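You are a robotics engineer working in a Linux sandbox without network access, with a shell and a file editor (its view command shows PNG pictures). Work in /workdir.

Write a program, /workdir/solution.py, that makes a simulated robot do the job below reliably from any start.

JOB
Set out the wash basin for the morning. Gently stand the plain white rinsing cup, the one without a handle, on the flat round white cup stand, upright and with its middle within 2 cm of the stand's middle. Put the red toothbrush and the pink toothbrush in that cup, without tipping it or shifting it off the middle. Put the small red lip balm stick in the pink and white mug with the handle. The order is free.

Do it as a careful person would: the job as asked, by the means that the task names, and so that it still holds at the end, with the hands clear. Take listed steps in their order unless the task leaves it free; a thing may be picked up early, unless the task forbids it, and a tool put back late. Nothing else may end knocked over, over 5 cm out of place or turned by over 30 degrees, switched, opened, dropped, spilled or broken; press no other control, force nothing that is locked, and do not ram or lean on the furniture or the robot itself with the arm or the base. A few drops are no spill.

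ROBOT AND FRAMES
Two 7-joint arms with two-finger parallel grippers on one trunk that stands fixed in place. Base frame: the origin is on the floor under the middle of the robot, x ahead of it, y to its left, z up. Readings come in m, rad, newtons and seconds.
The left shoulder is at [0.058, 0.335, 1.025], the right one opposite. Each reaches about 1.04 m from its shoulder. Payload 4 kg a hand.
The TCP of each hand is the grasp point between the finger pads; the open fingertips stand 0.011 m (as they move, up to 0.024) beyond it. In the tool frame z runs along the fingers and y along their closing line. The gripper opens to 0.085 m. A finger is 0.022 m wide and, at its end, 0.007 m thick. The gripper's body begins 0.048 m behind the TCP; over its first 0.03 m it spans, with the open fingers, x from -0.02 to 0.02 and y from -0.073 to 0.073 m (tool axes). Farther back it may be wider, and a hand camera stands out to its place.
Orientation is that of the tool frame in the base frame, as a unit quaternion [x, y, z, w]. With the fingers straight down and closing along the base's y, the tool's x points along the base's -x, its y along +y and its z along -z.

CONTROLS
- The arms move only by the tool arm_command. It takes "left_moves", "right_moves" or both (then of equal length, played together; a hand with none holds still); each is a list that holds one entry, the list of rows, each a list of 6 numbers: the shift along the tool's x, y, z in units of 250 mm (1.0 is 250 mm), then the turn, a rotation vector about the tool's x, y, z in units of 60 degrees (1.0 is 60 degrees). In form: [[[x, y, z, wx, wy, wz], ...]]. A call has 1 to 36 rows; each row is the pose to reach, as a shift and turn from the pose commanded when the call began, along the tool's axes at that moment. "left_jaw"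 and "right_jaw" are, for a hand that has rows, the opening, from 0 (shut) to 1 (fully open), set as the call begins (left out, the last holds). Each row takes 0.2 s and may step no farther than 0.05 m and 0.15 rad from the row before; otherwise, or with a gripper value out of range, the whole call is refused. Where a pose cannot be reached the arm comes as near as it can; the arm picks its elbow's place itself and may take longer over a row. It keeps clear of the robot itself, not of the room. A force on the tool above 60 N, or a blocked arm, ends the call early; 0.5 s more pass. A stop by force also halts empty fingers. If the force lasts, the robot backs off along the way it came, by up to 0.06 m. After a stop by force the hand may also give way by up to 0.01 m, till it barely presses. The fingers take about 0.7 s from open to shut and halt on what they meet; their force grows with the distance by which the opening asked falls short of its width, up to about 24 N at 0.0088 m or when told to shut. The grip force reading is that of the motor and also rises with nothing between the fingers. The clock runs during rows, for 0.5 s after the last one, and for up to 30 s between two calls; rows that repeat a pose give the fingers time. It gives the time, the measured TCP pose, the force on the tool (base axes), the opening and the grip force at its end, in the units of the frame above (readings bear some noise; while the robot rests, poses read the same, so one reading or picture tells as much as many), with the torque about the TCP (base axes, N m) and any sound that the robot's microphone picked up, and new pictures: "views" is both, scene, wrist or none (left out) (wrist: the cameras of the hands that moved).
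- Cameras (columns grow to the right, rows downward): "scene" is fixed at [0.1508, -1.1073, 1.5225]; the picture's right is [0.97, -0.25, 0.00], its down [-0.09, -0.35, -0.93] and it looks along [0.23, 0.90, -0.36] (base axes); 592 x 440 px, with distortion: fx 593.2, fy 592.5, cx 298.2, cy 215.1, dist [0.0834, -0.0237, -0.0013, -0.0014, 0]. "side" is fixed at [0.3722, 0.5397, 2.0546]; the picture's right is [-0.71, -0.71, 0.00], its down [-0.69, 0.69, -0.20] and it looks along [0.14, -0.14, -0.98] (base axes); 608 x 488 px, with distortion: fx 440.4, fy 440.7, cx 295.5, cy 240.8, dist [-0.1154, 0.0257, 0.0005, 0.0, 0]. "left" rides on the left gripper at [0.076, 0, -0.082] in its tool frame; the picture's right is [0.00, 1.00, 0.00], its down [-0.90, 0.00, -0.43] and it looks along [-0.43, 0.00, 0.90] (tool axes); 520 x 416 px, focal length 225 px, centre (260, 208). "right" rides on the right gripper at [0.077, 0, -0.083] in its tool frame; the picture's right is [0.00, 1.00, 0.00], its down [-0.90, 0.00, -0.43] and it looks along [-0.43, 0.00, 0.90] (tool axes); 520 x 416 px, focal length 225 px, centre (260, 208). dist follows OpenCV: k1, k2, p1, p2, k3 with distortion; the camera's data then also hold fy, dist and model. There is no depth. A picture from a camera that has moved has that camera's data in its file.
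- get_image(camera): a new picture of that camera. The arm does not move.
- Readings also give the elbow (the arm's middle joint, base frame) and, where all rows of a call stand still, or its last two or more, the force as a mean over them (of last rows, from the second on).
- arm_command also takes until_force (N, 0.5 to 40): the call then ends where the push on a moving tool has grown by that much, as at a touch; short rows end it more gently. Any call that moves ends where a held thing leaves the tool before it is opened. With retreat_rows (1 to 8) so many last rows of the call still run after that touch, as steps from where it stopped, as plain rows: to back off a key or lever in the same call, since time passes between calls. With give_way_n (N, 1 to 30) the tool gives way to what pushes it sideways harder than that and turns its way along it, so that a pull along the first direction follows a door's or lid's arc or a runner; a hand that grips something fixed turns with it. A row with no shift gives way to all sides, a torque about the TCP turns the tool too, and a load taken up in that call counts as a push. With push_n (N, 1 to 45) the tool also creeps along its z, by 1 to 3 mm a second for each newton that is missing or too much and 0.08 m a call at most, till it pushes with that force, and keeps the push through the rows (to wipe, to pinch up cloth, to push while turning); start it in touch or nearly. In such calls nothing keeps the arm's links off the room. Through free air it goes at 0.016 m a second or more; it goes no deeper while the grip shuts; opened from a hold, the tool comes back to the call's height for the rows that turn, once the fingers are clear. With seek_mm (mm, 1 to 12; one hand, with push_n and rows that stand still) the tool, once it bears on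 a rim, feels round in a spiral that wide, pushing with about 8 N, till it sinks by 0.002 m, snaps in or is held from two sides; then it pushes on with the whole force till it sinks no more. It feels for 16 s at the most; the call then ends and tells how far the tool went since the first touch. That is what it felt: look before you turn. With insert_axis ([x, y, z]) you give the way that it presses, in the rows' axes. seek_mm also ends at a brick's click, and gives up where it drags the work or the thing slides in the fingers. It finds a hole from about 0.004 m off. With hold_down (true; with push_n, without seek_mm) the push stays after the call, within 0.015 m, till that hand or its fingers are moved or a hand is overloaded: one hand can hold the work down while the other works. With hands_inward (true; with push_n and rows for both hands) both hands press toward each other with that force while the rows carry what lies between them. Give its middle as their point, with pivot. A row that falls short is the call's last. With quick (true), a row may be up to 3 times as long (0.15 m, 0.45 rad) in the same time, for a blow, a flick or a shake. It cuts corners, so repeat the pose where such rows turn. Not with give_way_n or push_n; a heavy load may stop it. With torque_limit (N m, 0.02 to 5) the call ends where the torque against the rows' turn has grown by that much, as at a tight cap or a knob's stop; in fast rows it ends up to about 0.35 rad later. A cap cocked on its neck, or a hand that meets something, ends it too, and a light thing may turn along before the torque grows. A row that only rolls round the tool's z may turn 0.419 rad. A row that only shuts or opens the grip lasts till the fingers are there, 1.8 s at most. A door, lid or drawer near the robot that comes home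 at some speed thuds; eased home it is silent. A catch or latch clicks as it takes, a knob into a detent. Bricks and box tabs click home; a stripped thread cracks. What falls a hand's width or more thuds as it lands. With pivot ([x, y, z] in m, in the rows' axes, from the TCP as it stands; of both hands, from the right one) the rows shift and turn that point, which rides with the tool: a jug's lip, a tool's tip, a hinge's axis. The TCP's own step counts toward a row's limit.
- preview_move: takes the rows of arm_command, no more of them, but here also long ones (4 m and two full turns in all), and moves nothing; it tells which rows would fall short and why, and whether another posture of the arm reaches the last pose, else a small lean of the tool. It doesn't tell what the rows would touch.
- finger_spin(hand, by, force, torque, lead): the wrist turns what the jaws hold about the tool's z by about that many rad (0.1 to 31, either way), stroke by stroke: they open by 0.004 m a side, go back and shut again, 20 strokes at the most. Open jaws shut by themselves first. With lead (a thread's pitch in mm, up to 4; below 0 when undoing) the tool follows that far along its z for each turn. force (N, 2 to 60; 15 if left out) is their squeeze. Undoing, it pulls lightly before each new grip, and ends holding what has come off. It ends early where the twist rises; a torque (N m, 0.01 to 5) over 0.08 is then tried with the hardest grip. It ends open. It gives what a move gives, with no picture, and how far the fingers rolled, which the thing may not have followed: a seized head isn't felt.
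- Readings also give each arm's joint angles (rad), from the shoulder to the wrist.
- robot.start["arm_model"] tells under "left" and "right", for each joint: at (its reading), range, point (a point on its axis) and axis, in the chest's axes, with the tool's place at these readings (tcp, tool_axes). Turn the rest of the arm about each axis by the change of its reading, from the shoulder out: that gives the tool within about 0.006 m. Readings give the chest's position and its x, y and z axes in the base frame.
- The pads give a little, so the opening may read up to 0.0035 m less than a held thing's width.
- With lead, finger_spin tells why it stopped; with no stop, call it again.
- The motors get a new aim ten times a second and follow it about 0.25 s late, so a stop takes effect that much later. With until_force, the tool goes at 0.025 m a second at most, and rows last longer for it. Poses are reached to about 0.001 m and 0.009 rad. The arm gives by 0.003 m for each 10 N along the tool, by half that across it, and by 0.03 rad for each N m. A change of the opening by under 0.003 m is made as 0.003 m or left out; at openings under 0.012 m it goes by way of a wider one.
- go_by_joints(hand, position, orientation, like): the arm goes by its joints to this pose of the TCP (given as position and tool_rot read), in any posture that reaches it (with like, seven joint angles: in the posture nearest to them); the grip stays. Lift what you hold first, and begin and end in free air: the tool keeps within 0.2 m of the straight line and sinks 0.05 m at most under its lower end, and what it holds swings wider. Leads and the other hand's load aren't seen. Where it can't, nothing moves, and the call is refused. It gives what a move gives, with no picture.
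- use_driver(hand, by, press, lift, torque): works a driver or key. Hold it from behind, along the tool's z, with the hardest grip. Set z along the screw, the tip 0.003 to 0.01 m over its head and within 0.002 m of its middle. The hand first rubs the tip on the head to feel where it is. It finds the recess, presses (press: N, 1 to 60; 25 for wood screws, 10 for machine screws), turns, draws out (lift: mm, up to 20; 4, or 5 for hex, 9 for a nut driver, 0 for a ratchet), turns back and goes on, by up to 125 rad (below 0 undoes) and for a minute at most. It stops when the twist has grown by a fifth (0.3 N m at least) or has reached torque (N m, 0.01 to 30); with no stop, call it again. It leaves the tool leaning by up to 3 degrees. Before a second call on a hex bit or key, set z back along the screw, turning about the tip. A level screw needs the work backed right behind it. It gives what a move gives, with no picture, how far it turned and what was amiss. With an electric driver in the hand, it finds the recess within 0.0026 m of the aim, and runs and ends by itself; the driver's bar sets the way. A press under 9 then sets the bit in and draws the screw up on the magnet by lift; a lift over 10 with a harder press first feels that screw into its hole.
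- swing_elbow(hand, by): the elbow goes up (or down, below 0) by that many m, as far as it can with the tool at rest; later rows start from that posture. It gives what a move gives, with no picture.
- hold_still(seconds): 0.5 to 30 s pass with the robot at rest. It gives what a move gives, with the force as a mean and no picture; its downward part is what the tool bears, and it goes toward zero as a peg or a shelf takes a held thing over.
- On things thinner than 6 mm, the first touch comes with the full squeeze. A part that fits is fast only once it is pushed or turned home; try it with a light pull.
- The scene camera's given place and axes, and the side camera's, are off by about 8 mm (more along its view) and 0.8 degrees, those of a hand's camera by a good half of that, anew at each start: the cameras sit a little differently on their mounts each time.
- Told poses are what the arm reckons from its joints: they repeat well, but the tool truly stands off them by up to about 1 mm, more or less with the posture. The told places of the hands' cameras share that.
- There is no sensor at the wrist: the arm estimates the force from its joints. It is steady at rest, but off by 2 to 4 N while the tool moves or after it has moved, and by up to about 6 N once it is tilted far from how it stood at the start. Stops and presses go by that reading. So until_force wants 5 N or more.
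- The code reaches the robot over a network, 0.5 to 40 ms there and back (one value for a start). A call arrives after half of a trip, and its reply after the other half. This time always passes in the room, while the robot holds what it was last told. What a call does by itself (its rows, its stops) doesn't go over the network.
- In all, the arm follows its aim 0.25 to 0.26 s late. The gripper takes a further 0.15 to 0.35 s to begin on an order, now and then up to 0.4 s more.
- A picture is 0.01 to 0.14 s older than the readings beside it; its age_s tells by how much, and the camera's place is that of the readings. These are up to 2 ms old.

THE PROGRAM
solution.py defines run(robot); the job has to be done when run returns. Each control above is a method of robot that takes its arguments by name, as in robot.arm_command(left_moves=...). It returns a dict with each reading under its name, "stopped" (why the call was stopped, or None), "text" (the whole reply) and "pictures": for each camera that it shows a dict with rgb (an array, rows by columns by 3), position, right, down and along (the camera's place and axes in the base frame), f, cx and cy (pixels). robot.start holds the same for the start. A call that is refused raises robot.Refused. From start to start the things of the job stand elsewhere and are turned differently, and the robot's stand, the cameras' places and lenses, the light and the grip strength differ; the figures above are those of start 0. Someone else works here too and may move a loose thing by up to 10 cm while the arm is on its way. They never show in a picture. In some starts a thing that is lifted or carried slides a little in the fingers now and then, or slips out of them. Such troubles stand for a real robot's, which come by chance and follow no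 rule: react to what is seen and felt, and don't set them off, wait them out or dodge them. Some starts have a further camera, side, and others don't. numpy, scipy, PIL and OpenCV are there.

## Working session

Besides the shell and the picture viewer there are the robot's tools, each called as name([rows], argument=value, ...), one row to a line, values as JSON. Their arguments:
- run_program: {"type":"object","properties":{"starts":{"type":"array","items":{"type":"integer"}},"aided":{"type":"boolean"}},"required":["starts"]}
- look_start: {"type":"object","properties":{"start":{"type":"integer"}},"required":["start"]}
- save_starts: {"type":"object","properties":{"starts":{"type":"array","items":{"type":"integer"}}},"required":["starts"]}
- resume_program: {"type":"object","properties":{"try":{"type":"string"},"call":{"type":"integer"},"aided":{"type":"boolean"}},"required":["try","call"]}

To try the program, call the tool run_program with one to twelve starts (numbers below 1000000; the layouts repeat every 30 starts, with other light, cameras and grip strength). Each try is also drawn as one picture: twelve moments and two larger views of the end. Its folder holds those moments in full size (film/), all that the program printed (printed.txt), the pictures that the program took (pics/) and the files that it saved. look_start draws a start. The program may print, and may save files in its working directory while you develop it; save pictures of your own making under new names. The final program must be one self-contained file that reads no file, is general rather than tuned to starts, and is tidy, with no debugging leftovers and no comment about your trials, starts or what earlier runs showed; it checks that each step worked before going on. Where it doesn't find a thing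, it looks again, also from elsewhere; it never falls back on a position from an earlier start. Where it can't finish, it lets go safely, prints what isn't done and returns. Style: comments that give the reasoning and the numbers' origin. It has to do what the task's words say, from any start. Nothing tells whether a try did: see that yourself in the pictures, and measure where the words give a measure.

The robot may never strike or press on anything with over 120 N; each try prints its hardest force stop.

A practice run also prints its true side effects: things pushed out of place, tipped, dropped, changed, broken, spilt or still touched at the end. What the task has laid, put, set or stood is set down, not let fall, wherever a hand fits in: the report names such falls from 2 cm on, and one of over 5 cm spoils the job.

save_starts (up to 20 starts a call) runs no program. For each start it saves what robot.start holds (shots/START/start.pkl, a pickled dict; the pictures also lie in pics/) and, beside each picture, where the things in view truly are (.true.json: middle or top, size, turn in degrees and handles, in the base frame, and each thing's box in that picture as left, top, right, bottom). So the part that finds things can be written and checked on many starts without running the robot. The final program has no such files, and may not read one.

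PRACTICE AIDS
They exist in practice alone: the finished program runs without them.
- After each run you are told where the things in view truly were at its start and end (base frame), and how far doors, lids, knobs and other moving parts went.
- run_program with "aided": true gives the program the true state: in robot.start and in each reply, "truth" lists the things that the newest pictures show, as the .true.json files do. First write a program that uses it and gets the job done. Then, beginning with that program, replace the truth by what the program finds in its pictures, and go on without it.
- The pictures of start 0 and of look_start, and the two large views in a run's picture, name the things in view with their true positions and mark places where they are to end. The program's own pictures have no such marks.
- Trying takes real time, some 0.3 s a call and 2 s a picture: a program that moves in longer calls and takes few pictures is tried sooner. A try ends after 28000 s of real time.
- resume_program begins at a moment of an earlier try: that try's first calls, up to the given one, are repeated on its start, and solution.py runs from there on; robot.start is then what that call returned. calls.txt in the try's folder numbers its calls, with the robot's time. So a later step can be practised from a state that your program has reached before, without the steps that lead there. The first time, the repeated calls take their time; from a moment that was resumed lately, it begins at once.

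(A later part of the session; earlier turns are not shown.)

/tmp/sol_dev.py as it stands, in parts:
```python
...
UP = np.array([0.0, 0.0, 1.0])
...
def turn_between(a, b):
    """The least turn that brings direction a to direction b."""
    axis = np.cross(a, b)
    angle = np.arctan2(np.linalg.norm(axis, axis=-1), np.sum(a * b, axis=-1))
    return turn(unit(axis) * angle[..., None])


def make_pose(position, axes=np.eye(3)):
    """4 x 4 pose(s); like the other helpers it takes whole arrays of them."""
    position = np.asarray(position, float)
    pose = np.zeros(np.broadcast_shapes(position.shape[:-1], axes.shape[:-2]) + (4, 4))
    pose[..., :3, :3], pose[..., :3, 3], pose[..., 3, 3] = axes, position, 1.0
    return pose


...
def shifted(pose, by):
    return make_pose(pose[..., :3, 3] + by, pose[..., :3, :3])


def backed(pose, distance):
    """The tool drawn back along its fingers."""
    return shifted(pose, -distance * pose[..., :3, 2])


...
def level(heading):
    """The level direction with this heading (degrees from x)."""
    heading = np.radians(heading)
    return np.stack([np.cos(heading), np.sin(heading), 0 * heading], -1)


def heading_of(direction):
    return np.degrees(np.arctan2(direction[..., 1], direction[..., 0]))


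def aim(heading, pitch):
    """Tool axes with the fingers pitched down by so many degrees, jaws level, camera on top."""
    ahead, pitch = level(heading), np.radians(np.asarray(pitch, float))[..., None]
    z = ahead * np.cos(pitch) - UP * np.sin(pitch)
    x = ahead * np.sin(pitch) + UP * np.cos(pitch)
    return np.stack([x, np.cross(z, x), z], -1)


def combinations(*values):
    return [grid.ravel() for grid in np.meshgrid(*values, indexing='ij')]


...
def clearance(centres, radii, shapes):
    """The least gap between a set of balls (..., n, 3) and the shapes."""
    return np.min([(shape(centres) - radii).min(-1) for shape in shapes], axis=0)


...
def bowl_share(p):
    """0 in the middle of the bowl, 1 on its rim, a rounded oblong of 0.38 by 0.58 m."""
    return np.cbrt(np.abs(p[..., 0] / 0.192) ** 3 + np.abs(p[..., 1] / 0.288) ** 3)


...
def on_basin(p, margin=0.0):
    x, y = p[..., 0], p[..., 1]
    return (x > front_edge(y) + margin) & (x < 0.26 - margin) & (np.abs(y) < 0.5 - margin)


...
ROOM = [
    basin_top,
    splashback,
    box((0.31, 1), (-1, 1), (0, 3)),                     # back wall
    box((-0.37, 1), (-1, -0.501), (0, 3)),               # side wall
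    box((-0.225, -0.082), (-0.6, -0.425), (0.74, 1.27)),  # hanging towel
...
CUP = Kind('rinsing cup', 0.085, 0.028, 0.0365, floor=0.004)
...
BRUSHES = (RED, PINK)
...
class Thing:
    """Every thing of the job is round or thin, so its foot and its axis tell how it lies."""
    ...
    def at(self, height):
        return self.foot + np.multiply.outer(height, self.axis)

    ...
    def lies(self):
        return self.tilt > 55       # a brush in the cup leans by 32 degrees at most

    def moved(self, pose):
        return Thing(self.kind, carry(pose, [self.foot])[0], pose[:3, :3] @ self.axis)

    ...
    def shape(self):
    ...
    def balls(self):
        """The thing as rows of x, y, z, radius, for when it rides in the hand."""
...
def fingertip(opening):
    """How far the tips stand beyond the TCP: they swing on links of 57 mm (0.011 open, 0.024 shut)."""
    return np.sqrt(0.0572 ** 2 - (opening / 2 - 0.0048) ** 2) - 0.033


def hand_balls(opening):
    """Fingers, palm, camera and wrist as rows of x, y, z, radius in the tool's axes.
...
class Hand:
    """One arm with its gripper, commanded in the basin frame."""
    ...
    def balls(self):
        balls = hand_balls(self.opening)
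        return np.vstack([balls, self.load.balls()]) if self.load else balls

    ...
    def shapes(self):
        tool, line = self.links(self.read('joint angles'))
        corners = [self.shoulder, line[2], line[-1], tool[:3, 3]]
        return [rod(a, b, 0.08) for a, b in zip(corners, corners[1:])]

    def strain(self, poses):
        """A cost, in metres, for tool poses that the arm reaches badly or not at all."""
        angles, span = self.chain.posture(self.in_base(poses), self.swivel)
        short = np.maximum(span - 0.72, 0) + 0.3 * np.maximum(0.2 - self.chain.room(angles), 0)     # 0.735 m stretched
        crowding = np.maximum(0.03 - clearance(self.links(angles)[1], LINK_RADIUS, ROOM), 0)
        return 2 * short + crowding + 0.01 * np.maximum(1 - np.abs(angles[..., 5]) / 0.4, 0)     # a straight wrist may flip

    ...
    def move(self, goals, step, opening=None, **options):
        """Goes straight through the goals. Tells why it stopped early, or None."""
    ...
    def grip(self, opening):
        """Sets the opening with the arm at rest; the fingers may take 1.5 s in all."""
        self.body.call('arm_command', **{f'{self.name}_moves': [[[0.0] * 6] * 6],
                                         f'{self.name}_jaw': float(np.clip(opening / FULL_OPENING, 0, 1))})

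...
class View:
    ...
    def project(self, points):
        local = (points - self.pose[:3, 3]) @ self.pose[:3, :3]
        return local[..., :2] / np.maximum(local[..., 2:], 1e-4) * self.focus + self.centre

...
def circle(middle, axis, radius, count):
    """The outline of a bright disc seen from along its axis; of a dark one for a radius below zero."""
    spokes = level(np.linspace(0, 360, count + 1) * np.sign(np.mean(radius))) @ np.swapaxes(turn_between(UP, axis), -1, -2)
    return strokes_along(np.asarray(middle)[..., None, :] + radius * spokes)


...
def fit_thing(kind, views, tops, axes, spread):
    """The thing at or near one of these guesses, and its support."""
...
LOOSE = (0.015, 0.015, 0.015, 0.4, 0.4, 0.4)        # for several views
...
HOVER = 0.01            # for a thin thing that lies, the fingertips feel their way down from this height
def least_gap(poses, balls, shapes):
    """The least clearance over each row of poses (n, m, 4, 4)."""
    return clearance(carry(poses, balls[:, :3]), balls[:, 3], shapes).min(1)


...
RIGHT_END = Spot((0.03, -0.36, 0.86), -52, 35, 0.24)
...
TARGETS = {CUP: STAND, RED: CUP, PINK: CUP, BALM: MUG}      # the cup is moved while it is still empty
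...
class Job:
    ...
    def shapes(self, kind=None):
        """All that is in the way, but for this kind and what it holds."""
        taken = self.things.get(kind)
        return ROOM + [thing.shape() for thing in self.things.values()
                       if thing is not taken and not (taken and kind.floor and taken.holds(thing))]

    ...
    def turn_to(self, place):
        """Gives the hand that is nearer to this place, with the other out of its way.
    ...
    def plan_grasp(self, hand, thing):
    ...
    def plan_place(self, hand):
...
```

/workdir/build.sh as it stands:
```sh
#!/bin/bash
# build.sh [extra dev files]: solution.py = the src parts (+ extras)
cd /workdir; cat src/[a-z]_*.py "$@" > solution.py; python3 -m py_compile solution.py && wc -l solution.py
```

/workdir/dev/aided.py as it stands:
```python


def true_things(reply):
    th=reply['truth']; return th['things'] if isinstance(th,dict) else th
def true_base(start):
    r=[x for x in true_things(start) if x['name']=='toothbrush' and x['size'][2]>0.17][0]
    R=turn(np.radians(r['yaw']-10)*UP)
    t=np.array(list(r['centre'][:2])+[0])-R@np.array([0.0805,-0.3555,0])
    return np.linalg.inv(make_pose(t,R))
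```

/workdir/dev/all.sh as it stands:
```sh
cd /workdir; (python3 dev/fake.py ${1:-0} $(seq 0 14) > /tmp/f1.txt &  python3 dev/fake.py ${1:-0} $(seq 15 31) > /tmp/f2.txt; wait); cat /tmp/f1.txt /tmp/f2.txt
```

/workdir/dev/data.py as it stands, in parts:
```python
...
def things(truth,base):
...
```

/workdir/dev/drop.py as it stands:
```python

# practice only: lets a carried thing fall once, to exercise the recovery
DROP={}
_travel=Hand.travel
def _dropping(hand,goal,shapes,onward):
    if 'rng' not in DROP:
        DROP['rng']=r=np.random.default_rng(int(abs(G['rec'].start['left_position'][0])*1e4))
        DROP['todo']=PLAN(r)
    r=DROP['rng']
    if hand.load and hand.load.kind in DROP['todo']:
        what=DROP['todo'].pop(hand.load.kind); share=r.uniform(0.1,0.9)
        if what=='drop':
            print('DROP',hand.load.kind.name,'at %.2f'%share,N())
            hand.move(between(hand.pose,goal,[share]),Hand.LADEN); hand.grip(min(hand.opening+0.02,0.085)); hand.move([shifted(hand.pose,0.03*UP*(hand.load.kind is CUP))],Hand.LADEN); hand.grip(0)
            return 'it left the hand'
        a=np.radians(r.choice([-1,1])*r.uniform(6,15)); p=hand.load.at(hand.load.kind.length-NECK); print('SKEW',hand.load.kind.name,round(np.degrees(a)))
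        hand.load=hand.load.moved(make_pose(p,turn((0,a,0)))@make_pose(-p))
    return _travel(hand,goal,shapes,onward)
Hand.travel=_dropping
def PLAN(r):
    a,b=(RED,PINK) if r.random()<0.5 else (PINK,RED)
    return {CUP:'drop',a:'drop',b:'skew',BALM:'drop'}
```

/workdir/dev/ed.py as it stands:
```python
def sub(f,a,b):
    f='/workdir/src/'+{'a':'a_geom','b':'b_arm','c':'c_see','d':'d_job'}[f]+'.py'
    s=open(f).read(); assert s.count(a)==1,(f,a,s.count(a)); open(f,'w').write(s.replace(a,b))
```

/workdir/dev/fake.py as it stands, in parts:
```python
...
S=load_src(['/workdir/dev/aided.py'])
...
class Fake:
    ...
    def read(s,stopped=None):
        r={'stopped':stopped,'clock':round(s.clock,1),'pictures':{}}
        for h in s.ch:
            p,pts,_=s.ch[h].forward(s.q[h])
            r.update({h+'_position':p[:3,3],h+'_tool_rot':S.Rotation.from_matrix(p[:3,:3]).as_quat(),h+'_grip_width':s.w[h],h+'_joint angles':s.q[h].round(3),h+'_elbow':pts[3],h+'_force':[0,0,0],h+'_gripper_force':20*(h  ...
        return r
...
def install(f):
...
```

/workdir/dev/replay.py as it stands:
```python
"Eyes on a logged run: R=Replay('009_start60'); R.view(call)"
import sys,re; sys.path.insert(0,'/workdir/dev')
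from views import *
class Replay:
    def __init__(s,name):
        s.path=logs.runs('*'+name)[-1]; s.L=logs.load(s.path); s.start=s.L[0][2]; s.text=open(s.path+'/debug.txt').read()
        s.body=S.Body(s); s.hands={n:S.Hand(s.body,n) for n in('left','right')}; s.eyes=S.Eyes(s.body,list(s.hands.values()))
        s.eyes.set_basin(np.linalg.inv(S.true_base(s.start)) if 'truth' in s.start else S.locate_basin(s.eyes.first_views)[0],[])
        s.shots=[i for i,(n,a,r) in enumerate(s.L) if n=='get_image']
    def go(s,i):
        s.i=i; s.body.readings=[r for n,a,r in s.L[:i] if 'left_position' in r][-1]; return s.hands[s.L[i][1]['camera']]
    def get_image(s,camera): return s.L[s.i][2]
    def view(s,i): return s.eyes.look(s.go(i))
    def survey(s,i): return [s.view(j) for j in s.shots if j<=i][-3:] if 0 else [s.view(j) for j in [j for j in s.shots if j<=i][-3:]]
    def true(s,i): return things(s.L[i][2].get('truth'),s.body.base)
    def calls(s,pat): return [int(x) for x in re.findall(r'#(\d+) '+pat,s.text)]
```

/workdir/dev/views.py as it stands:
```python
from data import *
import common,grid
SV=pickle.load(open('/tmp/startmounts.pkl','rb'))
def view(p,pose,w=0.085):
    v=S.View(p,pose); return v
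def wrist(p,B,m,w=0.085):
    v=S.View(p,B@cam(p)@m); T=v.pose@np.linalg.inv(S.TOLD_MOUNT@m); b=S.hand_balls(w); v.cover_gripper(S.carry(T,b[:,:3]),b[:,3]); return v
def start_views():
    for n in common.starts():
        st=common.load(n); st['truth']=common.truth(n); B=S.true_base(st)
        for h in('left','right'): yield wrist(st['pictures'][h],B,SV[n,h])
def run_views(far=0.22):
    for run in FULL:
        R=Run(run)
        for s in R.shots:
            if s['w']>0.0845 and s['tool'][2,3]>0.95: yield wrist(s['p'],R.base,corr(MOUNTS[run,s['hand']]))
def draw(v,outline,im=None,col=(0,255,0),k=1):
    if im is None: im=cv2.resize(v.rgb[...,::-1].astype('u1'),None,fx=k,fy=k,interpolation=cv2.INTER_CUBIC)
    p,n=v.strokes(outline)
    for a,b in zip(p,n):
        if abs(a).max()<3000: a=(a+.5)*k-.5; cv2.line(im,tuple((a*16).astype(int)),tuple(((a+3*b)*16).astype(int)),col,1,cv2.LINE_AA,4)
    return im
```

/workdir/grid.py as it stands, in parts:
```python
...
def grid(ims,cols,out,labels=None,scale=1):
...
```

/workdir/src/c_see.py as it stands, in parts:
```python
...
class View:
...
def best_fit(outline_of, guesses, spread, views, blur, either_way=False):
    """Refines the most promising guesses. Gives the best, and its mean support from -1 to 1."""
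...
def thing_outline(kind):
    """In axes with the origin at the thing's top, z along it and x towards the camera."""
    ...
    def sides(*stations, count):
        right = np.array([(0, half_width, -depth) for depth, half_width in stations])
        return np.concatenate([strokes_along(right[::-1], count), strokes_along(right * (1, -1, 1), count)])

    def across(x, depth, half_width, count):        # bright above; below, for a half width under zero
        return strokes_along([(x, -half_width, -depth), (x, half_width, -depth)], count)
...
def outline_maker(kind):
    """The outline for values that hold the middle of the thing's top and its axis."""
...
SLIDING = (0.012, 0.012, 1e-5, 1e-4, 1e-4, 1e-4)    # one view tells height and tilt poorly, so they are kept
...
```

```bash
cd /workdir && cp -r src old/src_3 && python3 - <<'E'
import sys; sys.path.insert(0,'dev')
from ed import sub
sub('c','''    if kind in BRUSHES:     # the line of a brush is found more easily than its end
        return fit_thing(kind, views, thing.at(kind.length + np.arange(-0.06, 0.061, 0.002)), thing.axis, LOOSE)
    return thing, support
''','''    if kind in BRUSHES:     # the line of a brush is found more easily than its end
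        return fit_thing(kind, views, *along_its_line(thing, points), LOOSE)
    return thing, support
''')
sub('c','''def search(kind, views, around):''','''def along_its_line(brush, points):
    """Tops and axes for a brush slid along itself, or also turned end for end, that cover its coloured points."""
    half, offsets = brush.kind.length / 2, points - brush.middle
    heights = (offsets @ brush.axis)[np.linalg.norm(np.cross(offsets, brush.axis), axis=1) < 0.005]
    slide, sense = combinations(np.arange(-0.1, 0.101, 0.002), (1, -1) if brush.lies else 1)
    covered = np.sum(np.abs(heights - slide[:, None]) < half + 0.01, axis=1)
    keep = covered >= 0.97 * covered.max()
    return brush.at(half + (slide + sense * half)[keep]), sense[keep, None] * brush.axis


def search(kind, views, around):''')
sub('c','''    if thing.tilt > (7 if kind in BRUSHES else 30) or abs(thing.foot[2] - rest) > 0.018:''',
'''    sure = 7 if kind is CUP or kind in BRUSHES else 30      # the tilt of the low or small things shows poorly
    if thing.tilt > sure or abs(thing.foot[2] - rest) > 0.018:''')
E
cat > dev/t_lie.py <<'E'
import sys,glob; sys.path.insert(0,'/workdir/dev')
from replay import *
ims=[];labs=[]
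for path in sorted(p for g in sys.argv[1:] for p in glob.glob('/workdir/runs/'+g)):
    name=path.split('/')[-1]; R=Replay(name); seen=set()
    for i in sorted(set(int(x) for x in re.findall(r'found #(\d+) cup stand',R.text))):
        T=R.true(i); V=None
        for k in S.BRUSHES:
            if k in T and T[k][1]['tilt']>50:
                V=V or R.survey(i); t,s=S.search(k,V,np.array(S.RIGHT_END.middle))
                if t is None: print(name,i,k.name,'none'); continue
                print(name,i,k.name,'s%.2f'%s,((t.middle-T[k][0])*1000).round(),'head %.0f tilt %.0f'%(S.heading_of(t.axis),t.tilt),T[k][1]['tilt'],flush=True)
                key=(k,tuple((T[k][0]*100).round()))
                if key not in seen:
                    seen.add(key); v=V[-1]; im=v.rgb[...,::-1].astype('u1').copy()
                    a,b=v.project(np.array([t.top,t.foot])); cv2.circle(im,a.round().astype(int).tolist(),5,(0,255,0),1); cv2.circle(im,b.round().astype(int).tolist(),3,(255,0,0),1)
                    c=((a+b)/2).tolist(); ims.append(cv2.getRectSubPix(im,(180,180),c)); labs.append(name[-3:]+'#%d'%i)
grid.grid(ims,5,'/workdir/v/a.png',labs,1.6)
E
python3 dev/t_lie.py '011*'
```

```text
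011_start121 74 red toothbrush s0.63 [ -5. -49.  -9.] head 85 tilt 83 90
011_start121 80 red toothbrush s0.56 [ 2.  9. -7.] head -99 tilt 87 90
011_start121 86 red toothbrush s0.52 [ 1. 12. -5.] head -98 tilt 89 90
011_start121 107 red toothbrush s0.57 [21. 73. -4.] head -111 tilt 92 90
011_start121 128 red toothbrush s0.55 [ 8. 19. -2.] head -116 tilt 93 90
011_start121 146 red toothbrush s0.68 [36. 64.  1.] head -115 tilt 89 90
011_start121 170 red toothbrush s0.68 [ 4. -2.  2.] head 62 tilt 90 90
011_start121 238 red toothbrush s0.74 [ 4. -0. -2.] head -120 tilt 87 90
011_start122 115 pink toothbrush s0.47 [-49.  -3.  47.] head 178 tilt 48 131
011_start122 144 pink toothbrush s0.50 [-10.   1.  14.] head 178 tilt 46 131
011_start122 150 pink toothbrush s0.51 [-7.  1. 12.] head -179 tilt 46 131
011_start122 156 pink toothbrush s0.53 [-5.  1. 10.] head -178 tilt 47 131
011_start122 185 pink toothbrush s0.50 [-9.  2. 13.] head 179 tilt 47 131
011_start122 191 pink toothbrush s0.46 [-5.  1. 10.] head -178 tilt 46 131
011_start122 272 pink toothbrush s0.55 [-6.  2. 11.] head -178 tilt 47 131
011_start123 132 red toothbrush s0.83 [ 1.  4. -1.] head 155 tilt 88 90
011_start123 138 red toothbrush s0.80 [-0.  5. -1.] head 152 tilt 84 90
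011_start123 144 red toothbrush s0.82 [ 0.  3. -3.] head 153 tilt 86 90
011_start123 150 red toothbrush s0.82 [ 0.  3. -3.] head 154 tilt 86 90
011_start123 156 red toothbrush s0.81 [-1.  3. -3.] head 152 tilt 84 90
011_start123 162 red toothbrush s0.82 [-1.  3. -5.] head 153 tilt 84 90
011_start123 168 red toothbrush s0.80 [-0.  3. -3.] head 152 tilt 86 90
011_start123 192 red toothbrush s0.77 [-23.  15.  -2.] head -28 tilt 92 90
011_start123 192 pink toothbrush s0.63 [ 55. -28. -10.] head 126 tilt 51 91
011_start123 198 red toothbrush s0.71 [-31.  24.  11.] head -36 tilt 121 90
011_start123 198 pink toothbrush s0.70 [ 56. -27.  -8.] head 150 tilt 81 91
011_start123 317 red toothbrush s0.76 [-2.  4. -2.] head 151 tilt 83 90
011_start123 317 pink toothbrush s0.51 [ 62. -46. -31.] head 89 tilt 34 91
011_start130 99 pink toothbrush s0.77 [ 5. -9.  3.] head -64 tilt 98 92
011_start130 105 pink toothbrush s0.79 [  7. -12.   2.] head -65 tilt 98 92
011_start130 111 pink toothbrush s0.79 [  7. -12.   2.] head -64 tilt 99 92
011_start130 117 pink toothbrush s0.79 [  9. -15.   2.] head -66 tilt 100 92
011_start130 123 pink toothbrush s0.80 [  7. -13.   1.] head -64 tilt 100 92
011_start130 129 pink toothbrush s0.79 [  7. -12.   2.] head -64 tilt 99 92
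011_start130 228 pink toothbrush s0.78 [ 5. -8.  3.] head -64 tilt 97 92
011_start134 97 pink toothbrush s0.84 [ 1.  4. -3.] head 4 tilt 89 90
011_start134 103 pink toothbrush s0.85 [-0.  4. -3.] head 5 tilt 88 90
011_start134 109 pink toothbrush s0.84 [-1.  2. -7.] head 6 tilt 84 90
011_start134 115 pink toothbrush s0.85 [ 0.  4. -3.] head 4 tilt 89 90
011_start134 121 pink toothbrush s0.84 [ 0.  4. -3.] head 4 tilt 88 90
011_start134 127 pink toothbrush s0.85 [ 1.  3. -6.] head 5 tilt 87 90
011_start134 264 pink toothbrush s0.85 [ 0.  3. -7.] head 6 tilt 86 90
```

View /workdir/v/a.png

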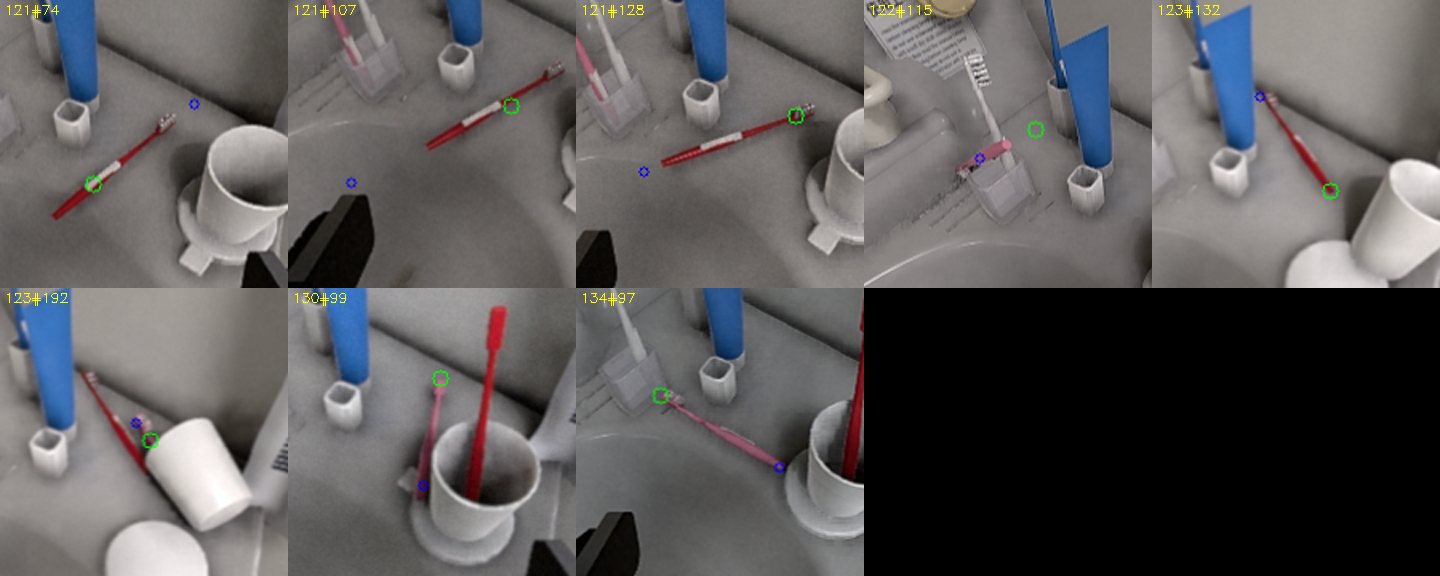

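```bash
cd /workdir && cp old/src_3/c_see.py src/c_see.py && python3 - <<'E'
import sys; sys.path.insert(0,'dev')
from ed import sub
sub('c','''    if kind in BRUSHES:     # the line of a brush is found more easily than its end
        return fit_thing(kind, views, thing.at(kind.length + np.arange(-0.06, 0.061, 0.002)), thing.axis, LOOSE)
    return thing, support
''','''    if kind in BRUSHES:     # the line of a brush is found more easily than its ends, or which is which
        slide, sense = combinations(np.arange(-0.08, 0.081, 0.002), (1, -1) if thing.lies else 1)
        return fit_thing(kind, views, thing.at(slide + kind.length * (sense > 0)), np.outer(sense, thing.axis), LOOSE, thing.lies)
    return thing, support
''')
sub('c','''    if thing.tilt > (7 if kind in BRUSHES else 30) or abs(thing.foot[2] - rest) > 0.018:''',
'''    doubt = 7 if kind is CUP or kind in BRUSHES else 30     # degrees; the tilt of a low or small thing shows poorly
    if thing.tilt > doubt or abs(thing.foot[2] - rest) > 0.018:''')
sub('c','''def thing_outline(kind):''','''def thing_outline(kind, lying):''')
sub('c','''        # The top end and the neck: bristles and thumb rest are white, and the foot is mostly hidden.
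        return np.concatenate([across(-0.002, 0.001, -0.003, 5), sides((0.035, 0.0022), (0.09, 0.004), count=12)])
''','''        # Bristles and thumb rest are white, and the handle is mostly hidden unless the brush lies.
        top = [across(-0.002, 0.001, -0.003, 5), sides((0.035, 0.0022), (0.09, 0.004), count=12)]
        handle = [sides((length - 0.045, 0.005), (length - 0.003, 0.0035), count=9), across(0, length, 0.003, 5)]
        return np.concatenate(top + handle if lying else top)
''')
sub('c','''def outline_maker(kind):''','''def outline_maker(kind, lying=False):''')
sub('c','''    strokes = thing_outline(kind)''','''    strokes = thing_outline(kind, lying)''')
sub('c','''def fit_thing(kind, views, tops, axes, spread):''','''def fit_thing(kind, views, tops, axes, spread, lying=False):''')
sub('c','''best_fit(outline_maker(kind), guesses,''','''best_fit(outline_maker(kind, lying), guesses,''')
sub('c','''thing.axis, SLIDING)''','''thing.axis, SLIDING, thing.lies)''')
E
python3 dev/t_lie.py '011*' | cut -c10-
```

```text
121 74 red toothbrush s0.75 [-0.  0. -5.] head -98 tilt 91 90
121 80 red toothbrush s0.75 [ 0.  1. -5.] head -98 tilt 91 90
121 86 red toothbrush s0.75 [-0. -0. -5.] head -98 tilt 90 90
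121 107 red toothbrush s0.35 [ 40. 127.  -5.] head 70 tilt 93 90
121 128 red toothbrush s0.76 [-1.  0. -3.] head -118 tilt 91 90
121 146 red toothbrush s0.38 [36. 64.  1.] head -115 tilt 89 90
121 170 red toothbrush s0.37 [30. 53.  1.] head -115 tilt 89 90
121 238 red toothbrush s0.81 [ 2. -2. -1.] head -118 tilt 90 90
122 115 pink toothbrush s0.53 [-3.  2.  8.] head -175 tilt 47 131
122 144 pink toothbrush s0.52 [17.  3. -9.] head -174 tilt 47 131
122 150 pink toothbrush s0.58 [ 44.   4. -33.] head -177 tilt 49 131
122 156 pink toothbrush s0.55 [-3.  1.  8.] head -177 tilt 47 131
122 185 pink toothbrush s0.52 [ 26.   4. -18.] head -176 tilt 47 131
122 191 pink toothbrush s0.51 [ 42.   5. -31.] head -175 tilt 51 131
122 272 pink toothbrush s0.55 [-6.  2. 11.] head -178 tilt 47 131
123 132 red toothbrush s0.76 [ 1.  2. -4.] head -26 tilt 93 90
123 138 red toothbrush s0.80 [ 1.  1. -7.] head -27 tilt 94 90
123 144 red toothbrush s0.78 [ 0.  2. -5.] head -27 tilt 94 90
123 150 red toothbrush s0.76 [ 1.  2. -4.] head -27 tilt 93 90
123 156 red toothbrush s0.78 [ 0.  2. -5.] head -27 tilt 94 90
123 162 red toothbrush s0.76 [ 1.  1. -6.] head -27 tilt 94 90
123 168 red toothbrush s0.76 [ 1.  2. -4.] head -26 tilt 93 90
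123 192 red toothbrush s0.66 [-1.  2. -4.] head -29 tilt 95 90
123 192 pink toothbrush s0.48 [ 58. -29.  -8.] head -51 tilt 125 91
123 198 red toothbrush s0.74 [ 2.  0. -6.] head -30 tilt 104 90
123 198 pink toothbrush s0.39 [ 56. -27.  -8.] head 150 tilt 81 91
123 317 red toothbrush s0.62 [-12.  11.   3.] head -33 tilt 104 90
123 317 pink toothbrush s0.51 [ 62. -46. -31.] head 89 tilt 34 91
130 99 pink toothbrush s0.62 [ 1. -1.  4.] head -63 tilt 91 92
130 105 pink toothbrush s0.62 [ 1. -0.  3.] head 116 tilt 88 92
130 111 pink toothbrush s0.60 [ 5. -8.  2.] head -64 tilt 95 92
130 117 pink toothbrush s0.65 [ 2. -2.  1.] head -64 tilt 90 92
130 123 pink toothbrush s0.61 [ 1. -0.  1.] head 116 tilt 88 92
130 129 pink toothbrush s0.61 [  6. -10.   1.] head -64 tilt 96 92
130 228 pink toothbrush s0.63 [ 3. -3.  2.] head -64 tilt 92 92
134 97 pink toothbrush s0.79 [-2.  4. -1.] head 6 tilt 88 90
134 103 pink toothbrush s0.79 [-5.  5.  1.] head 5 tilt 88 90
134 109 pink toothbrush s0.78 [-2.  3. -4.] head 6 tilt 86 90
134 115 pink toothbrush s0.78 [ 2.  5. -0.] head 4 tilt 94 90
134 121 pink toothbrush s0.78 [-3.  4. -0.] head 6 tilt 87 90
134 127 pink toothbrush s0.78 [-3.  4. -1.] head 6 tilt 87 90
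134 264 pink toothbrush s0.80 [-3.  4. -2.] head 6 tilt 86 90
```

View /workdir/v/a.png

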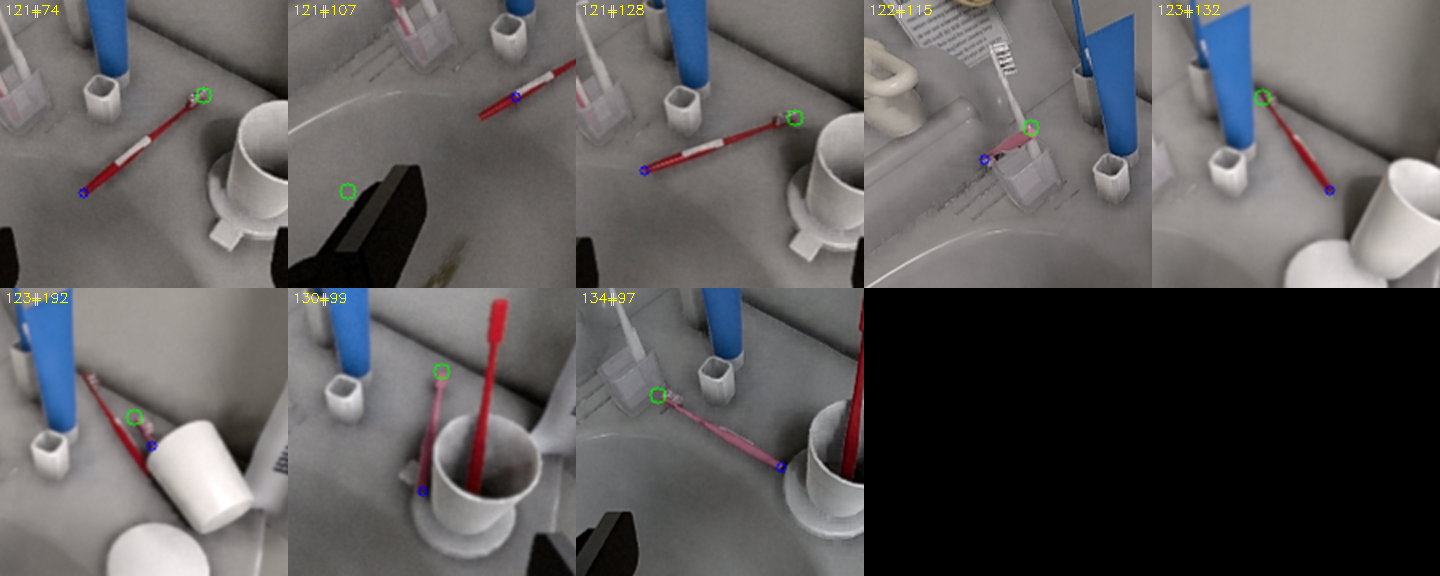

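```bash
cd /workdir && python3 - <<'E'
import sys; sys.path.insert(0,'dev')
from ed import sub
sub('c','''        slide, sense = combinations(np.arange(-0.08, 0.081, 0.002), (1, -1) if thing.lies else 1)
''','''        reach, senses = (0.15, (1, -1)) if thing.lies else (0.06, 1)
        slide, sense = combinations(np.arange(-reach, reach + 0.001, 0.002), senses)
''')
E
cat > dev/t_feas.py <<'E'
"share of fallen brushes / balms for which a grasp and a place are planned"
import sys; sys.path.insert(0,'/workdir/dev')
from fake import *
from collections import Counter
kind={'red':S.RED,'pink':S.PINK,'balm':S.BALM}[sys.argv[1]]
for n in map(int,sys.argv[2:]):
    f=Fake(n); install(f); job=S.Job(f); job.body.base=f.base; job.things=dict(f.things)
    job.things[S.CUP]=S.Thing(S.CUP,job.things[S.STAND].top,S.UP)
    rng=np.random.default_rng(n); C=Counter(); home=f.things[kind].foot; tgt=job.things[S.TARGETS[kind]].foot; rows=[]
    while sum(C.values())<60:
        a=S.level(rng.uniform(0,360)); foot=home+(tgt-home)*rng.uniform(0,0.8)+rng.normal(size=3)*0.025; foot[2]=0.79+kind.top_radius
        t=S.Thing(kind,foot,a); b=t.balls()
        if S.bowl_share(t.middle)<1.03 or not S.on_basin(t.middle,0.01): continue
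        if S.clearance(b[:,:3],b[:,3],S.ROOM[1:]+[x.shape() for k,x in job.things.items() if k is not kind])<0: continue
        job.things[kind]=t; h=job.turn_to(tgt); h.load=None
        try:
            p,o=job.plan_grasp(h,t)
        except S.Setback as e: C[str(e).replace(kind.name,'')]+=1; continue
        l=t.moved(np.linalg.inv(p)); h.load=l; f.w[h.name]=0.012; job.body.readings=f.read()
        try:
            e,fin=job.plan_place(h); g=S.least_gap(np.array([[e,fin]]),S.hand_balls(0.012),job.shapes(kind))[0]; st=h.strain(np.array([e,fin])).max()
            roll=abs(np.degrees(np.arcsin(p[2,1]))); C['ok' if g>0 and st<0.03 and roll<24 else 'roll' if roll>=24 else 'bad place']+=1; rows.append((roll,np.degrees(np.arcsin(-l.axis[2]))))
        except S.Setback as e: C['place']+=1
        h.load=None; f.w[h.name]=0.085; job.body.readings=f.read()
    print(n,dict(C),np.round(np.mean(np.abs(rows),0)) if rows else '',flush=True)
E
python3 dev/t_feas.py red 0 1 10; python3 dev/t_feas.py balm 0 1 10
```

```text
0 {'no room to take the ': 6, 'the  is out of reach': 27, 'roll': 13, 'ok': 14} [31.  6.]
1 {'ok': 21, 'the  is out of reach': 15, 'roll': 17, 'no room to take the ': 7} [28.  6.]
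10 {'ok': 6, 'no room to take the ': 15, 'the  is out of reach': 25, 'roll': 14} [40.  6.]
0 {'ok': 19, 'roll': 3, 'no room to take the ': 35, 'the  is out of reach': 3} [15.  5.]
1 {'ok': 7, 'the  is out of reach': 6, 'no room to take the ': 41, 'roll': 6} [21.  5.]
10 {'the  is out of reach': 15, 'ok': 20, 'no room to take the ': 25} [13.  3.]
```

```bash
cd /workdir && python3 - <<'E'
import sys; sys.path.insert(0,'dev')
from ed import sub
sub('a','''    def apart(self, other):''','''    def end_for_end(self):
        return Thing(self.kind, self.top, -self.axis)

    def apart(self, other):''')
sub('d','''    if thing.lies and kind is not CUP:
        depth, pitches = fingertip(0) + HOVER - kind.top_radius, (0, 10)
    heading, pitch = combinations(np.arange(-180, 180, 5), pitches)
    poses = backed(make_pose(thing.at(kind.length - below), turn_between(UP, thing.axis) @ aim(heading, pitch)), depth)
    return poses, 0.00005 * np.abs(pitch - pitches[0]), openings
''','''    if thing.lies and kind is not CUP:
        return fallen_grasp_options(thing, max(below, 0.012))
    poses, pitch = across_axis(thing, below, pitches)
    return backed(poses, depth), 0.00005 * np.abs(pitch - pitches[0]), openings


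def fallen_grasp_options(thing, below):
    """The same for a thin thing that lies: with the fingertips, by its top or else by its other end."""
    kind, pitches = thing.kind, (30, 15, 45, 0, -15)
    (poses, pitch), (others, _) = (across_axis(end, below, pitches) for end in (thing, thing.end_for_end()))
    poses = shifted(backed(np.concatenate([poses, others]), fingertip(0)), HOVER * UP)
    cost = np.add.outer((0, 0.006), 0.00005 * np.abs(pitch - pitches[0])).ravel()
    # With the jaws aslant one finger meets the counter first, and the other must still get hold.
    missing = np.abs(poses[:, 2, 1]) * (0.007 + 2 * kind.top_radius) / (1.3 * kind.top_radius)
    keep = (missing < 1) & (poses[:, 2, 2] < 0)
    return poses[keep], (cost + 0.005 * missing)[keep], (2 * kind.top_radius + 0.014,)
''')
sub('d','''def grasp_options(thing):''','''def across_axis(thing, below, pitches):
    """Tool poses from all round that point at a thing's axis, so far below its top, and the pitch of each."""
    heading, pitch = combinations(np.arange(-180, 180, 5), pitches)
    return make_pose(thing.at(thing.kind.length - below), turn_between(UP, thing.axis) @ aim(heading, pitch)), pitch


def grasp_options(thing):''')
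sub('d','''            hand.move([backed(grasp, -HOVER - 0.003)], Hand.TOUCHING, until_force=5)
        hand.grip(0)
        load = self.things[kind].moved(np.linalg.inv(hand.pose))
''','''            for opening in (2 * kind.top_radius + 0.005, None):     # narrower jaws get lower
                hand.move([shifted(grasp, -(HOVER + kind.top_radius + 0.003) * UP)], Hand.TOUCHING, until_force=5)
                hand.grip(opening or 0)
        else:
            hand.grip(0)
        load = self.things[kind].moved(np.linalg.inv(hand.pose))
        load = load if load.axis[0] > 0 else load.end_for_end()      # the end on the camera's side is carried up
''')
E
sed -i 's/l=t.moved(np.linalg.inv(p)); h.load=l/l=t.moved(np.linalg.inv(p)); C2[l.axis[0]>0]+=1; l=l if l.axis[0]>0 else l.end_for_end(); h.load=l/; s/C=Counter();/C=Counter(); C2=Counter();/; s/print(n,dict(C),/print(n,dict(C),"flipped",C2[False],/; s/roll<24/roll<50/; s/roll>=24/roll>=50/' dev/t_feas.py
python3 dev/t_feas.py red 0 1 10 & python3 dev/t_feas.py balm 0 1 10 > /tmp/b.txt; wait; cat /tmp/b.txt
```

```text
0 {'no room to take the ': 18, 'ok': 42} flipped 17 [ 8. 25.]
1 {'ok': 49, 'no room to take the ': 10, 'the  is out of reach': 1} flipped 12 [ 7. 25.]
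10 {'ok': 38, 'no room to take the ': 22} flipped 21 [ 8. 12.]
0 {'ok': 58, 'no room to take the ': 2} flipped 23 [ 8. 15.]
1 {'ok': 13, 'no room to take the ': 47} flipped 0 [16. 28.]
10 {'ok': 40, 'no room to take the ': 20} flipped 17 [ 9. 18.]
```

```bash
cd /workdir && python3 - <<'E'
import sys; sys.path.insert(0,'dev')
from ed import sub
sub('d','''    kind, pitches = thing.kind, (30, 15, 45, 0, -15)
    (poses, pitch), (others, _) = (across_axis(end, below, pitches) for end in (thing, thing.end_for_end()))
    poses = shifted(backed(np.concatenate([poses, others]), fingertip(0)), HOVER * UP)
    cost = np.add.outer((0, 0.006), 0.00005 * np.abs(pitch - pitches[0])).ravel()
    # With the jaws aslant one finger meets the counter first, and the other must still get hold.
    missing = np.abs(poses[:, 2, 1]) * (0.007 + 2 * kind.top_radius) / (1.3 * kind.top_radius)
    keep = (missing < 1) & (poses[:, 2, 2] < 0)
    return poses[keep], (cost + 0.005 * missing)[keep], (2 * kind.top_radius + 0.014,)
''','''    by_top, by_foot = (across_axis(end, below, (30, 15, 45, 0, -15)) for end in (thing, thing.end_for_end()))
    poses = shifted(backed(np.concatenate([by_top[0], by_foot[0]]), fingertip(0)), HOVER * UP)
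    cost = np.concatenate([by_top[1], by_foot[1] + 0.006])
    # With the jaws aslant one finger meets the counter first; from 25 degrees on the other would miss the thing.
    slant = np.abs(poses[:, 2, 1]) / np.sin(np.radians(25))
    keep = (slant < 1) & (poses[:, 2, 2] < 0)
    return poses[keep], (cost + 0.005 * slant)[keep], (2 * thing.kind.top_radius + 0.014,)
''')
sub('d','''so far below its top, and the pitch of each."""''','''so far below its top. The first pitch costs least."""''')
sub('d','''    return make_pose(thing.at(thing.kind.length - below), turn_between(UP, thing.axis) @ aim(heading, pitch)), pitch
''','''    poses = make_pose(thing.at(thing.kind.length - below), turn_between(UP, thing.axis) @ aim(heading, pitch))
    return poses, 0.00005 * np.abs(pitch - pitches[0])
''')
sub('d','''    poses, pitch = across_axis(thing, below, pitches)
    return backed(poses, depth), 0.00005 * np.abs(pitch - pitches[0]), openings
''','''    poses, cost = across_axis(thing, below, pitches)
    return backed(poses, depth), cost, openings
''')
sub('d','''            for opening in (2 * kind.top_radius + 0.005, None):     # narrower jaws get lower
                hand.move([shifted(grasp, -(HOVER + kind.top_radius + 0.003) * UP)], Hand.TOUCHING, until_force=5)
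                hand.grip(opening or 0)
        else:
            hand.grip(0)
''','''            ground = shifted(grasp, -(HOVER + 2 * kind.top_radius) * UP)
            hand.move([ground], Hand.TOUCHING, until_force=5)
            hand.grip(2 * kind.top_radius + 0.005)      # jaws aslant get lower when they are narrower
            hand.move([ground], Hand.TOUCHING, until_force=5)
        hand.grip(0)
''')
sub('d','''target.tilt < 15''','''target.tilt < 7''')
E
bash dev/all.sh | grep -v "\[\]$"; ./build.sh dev/rec.py dev/drop.py
```

```text
1520 solution.py
```

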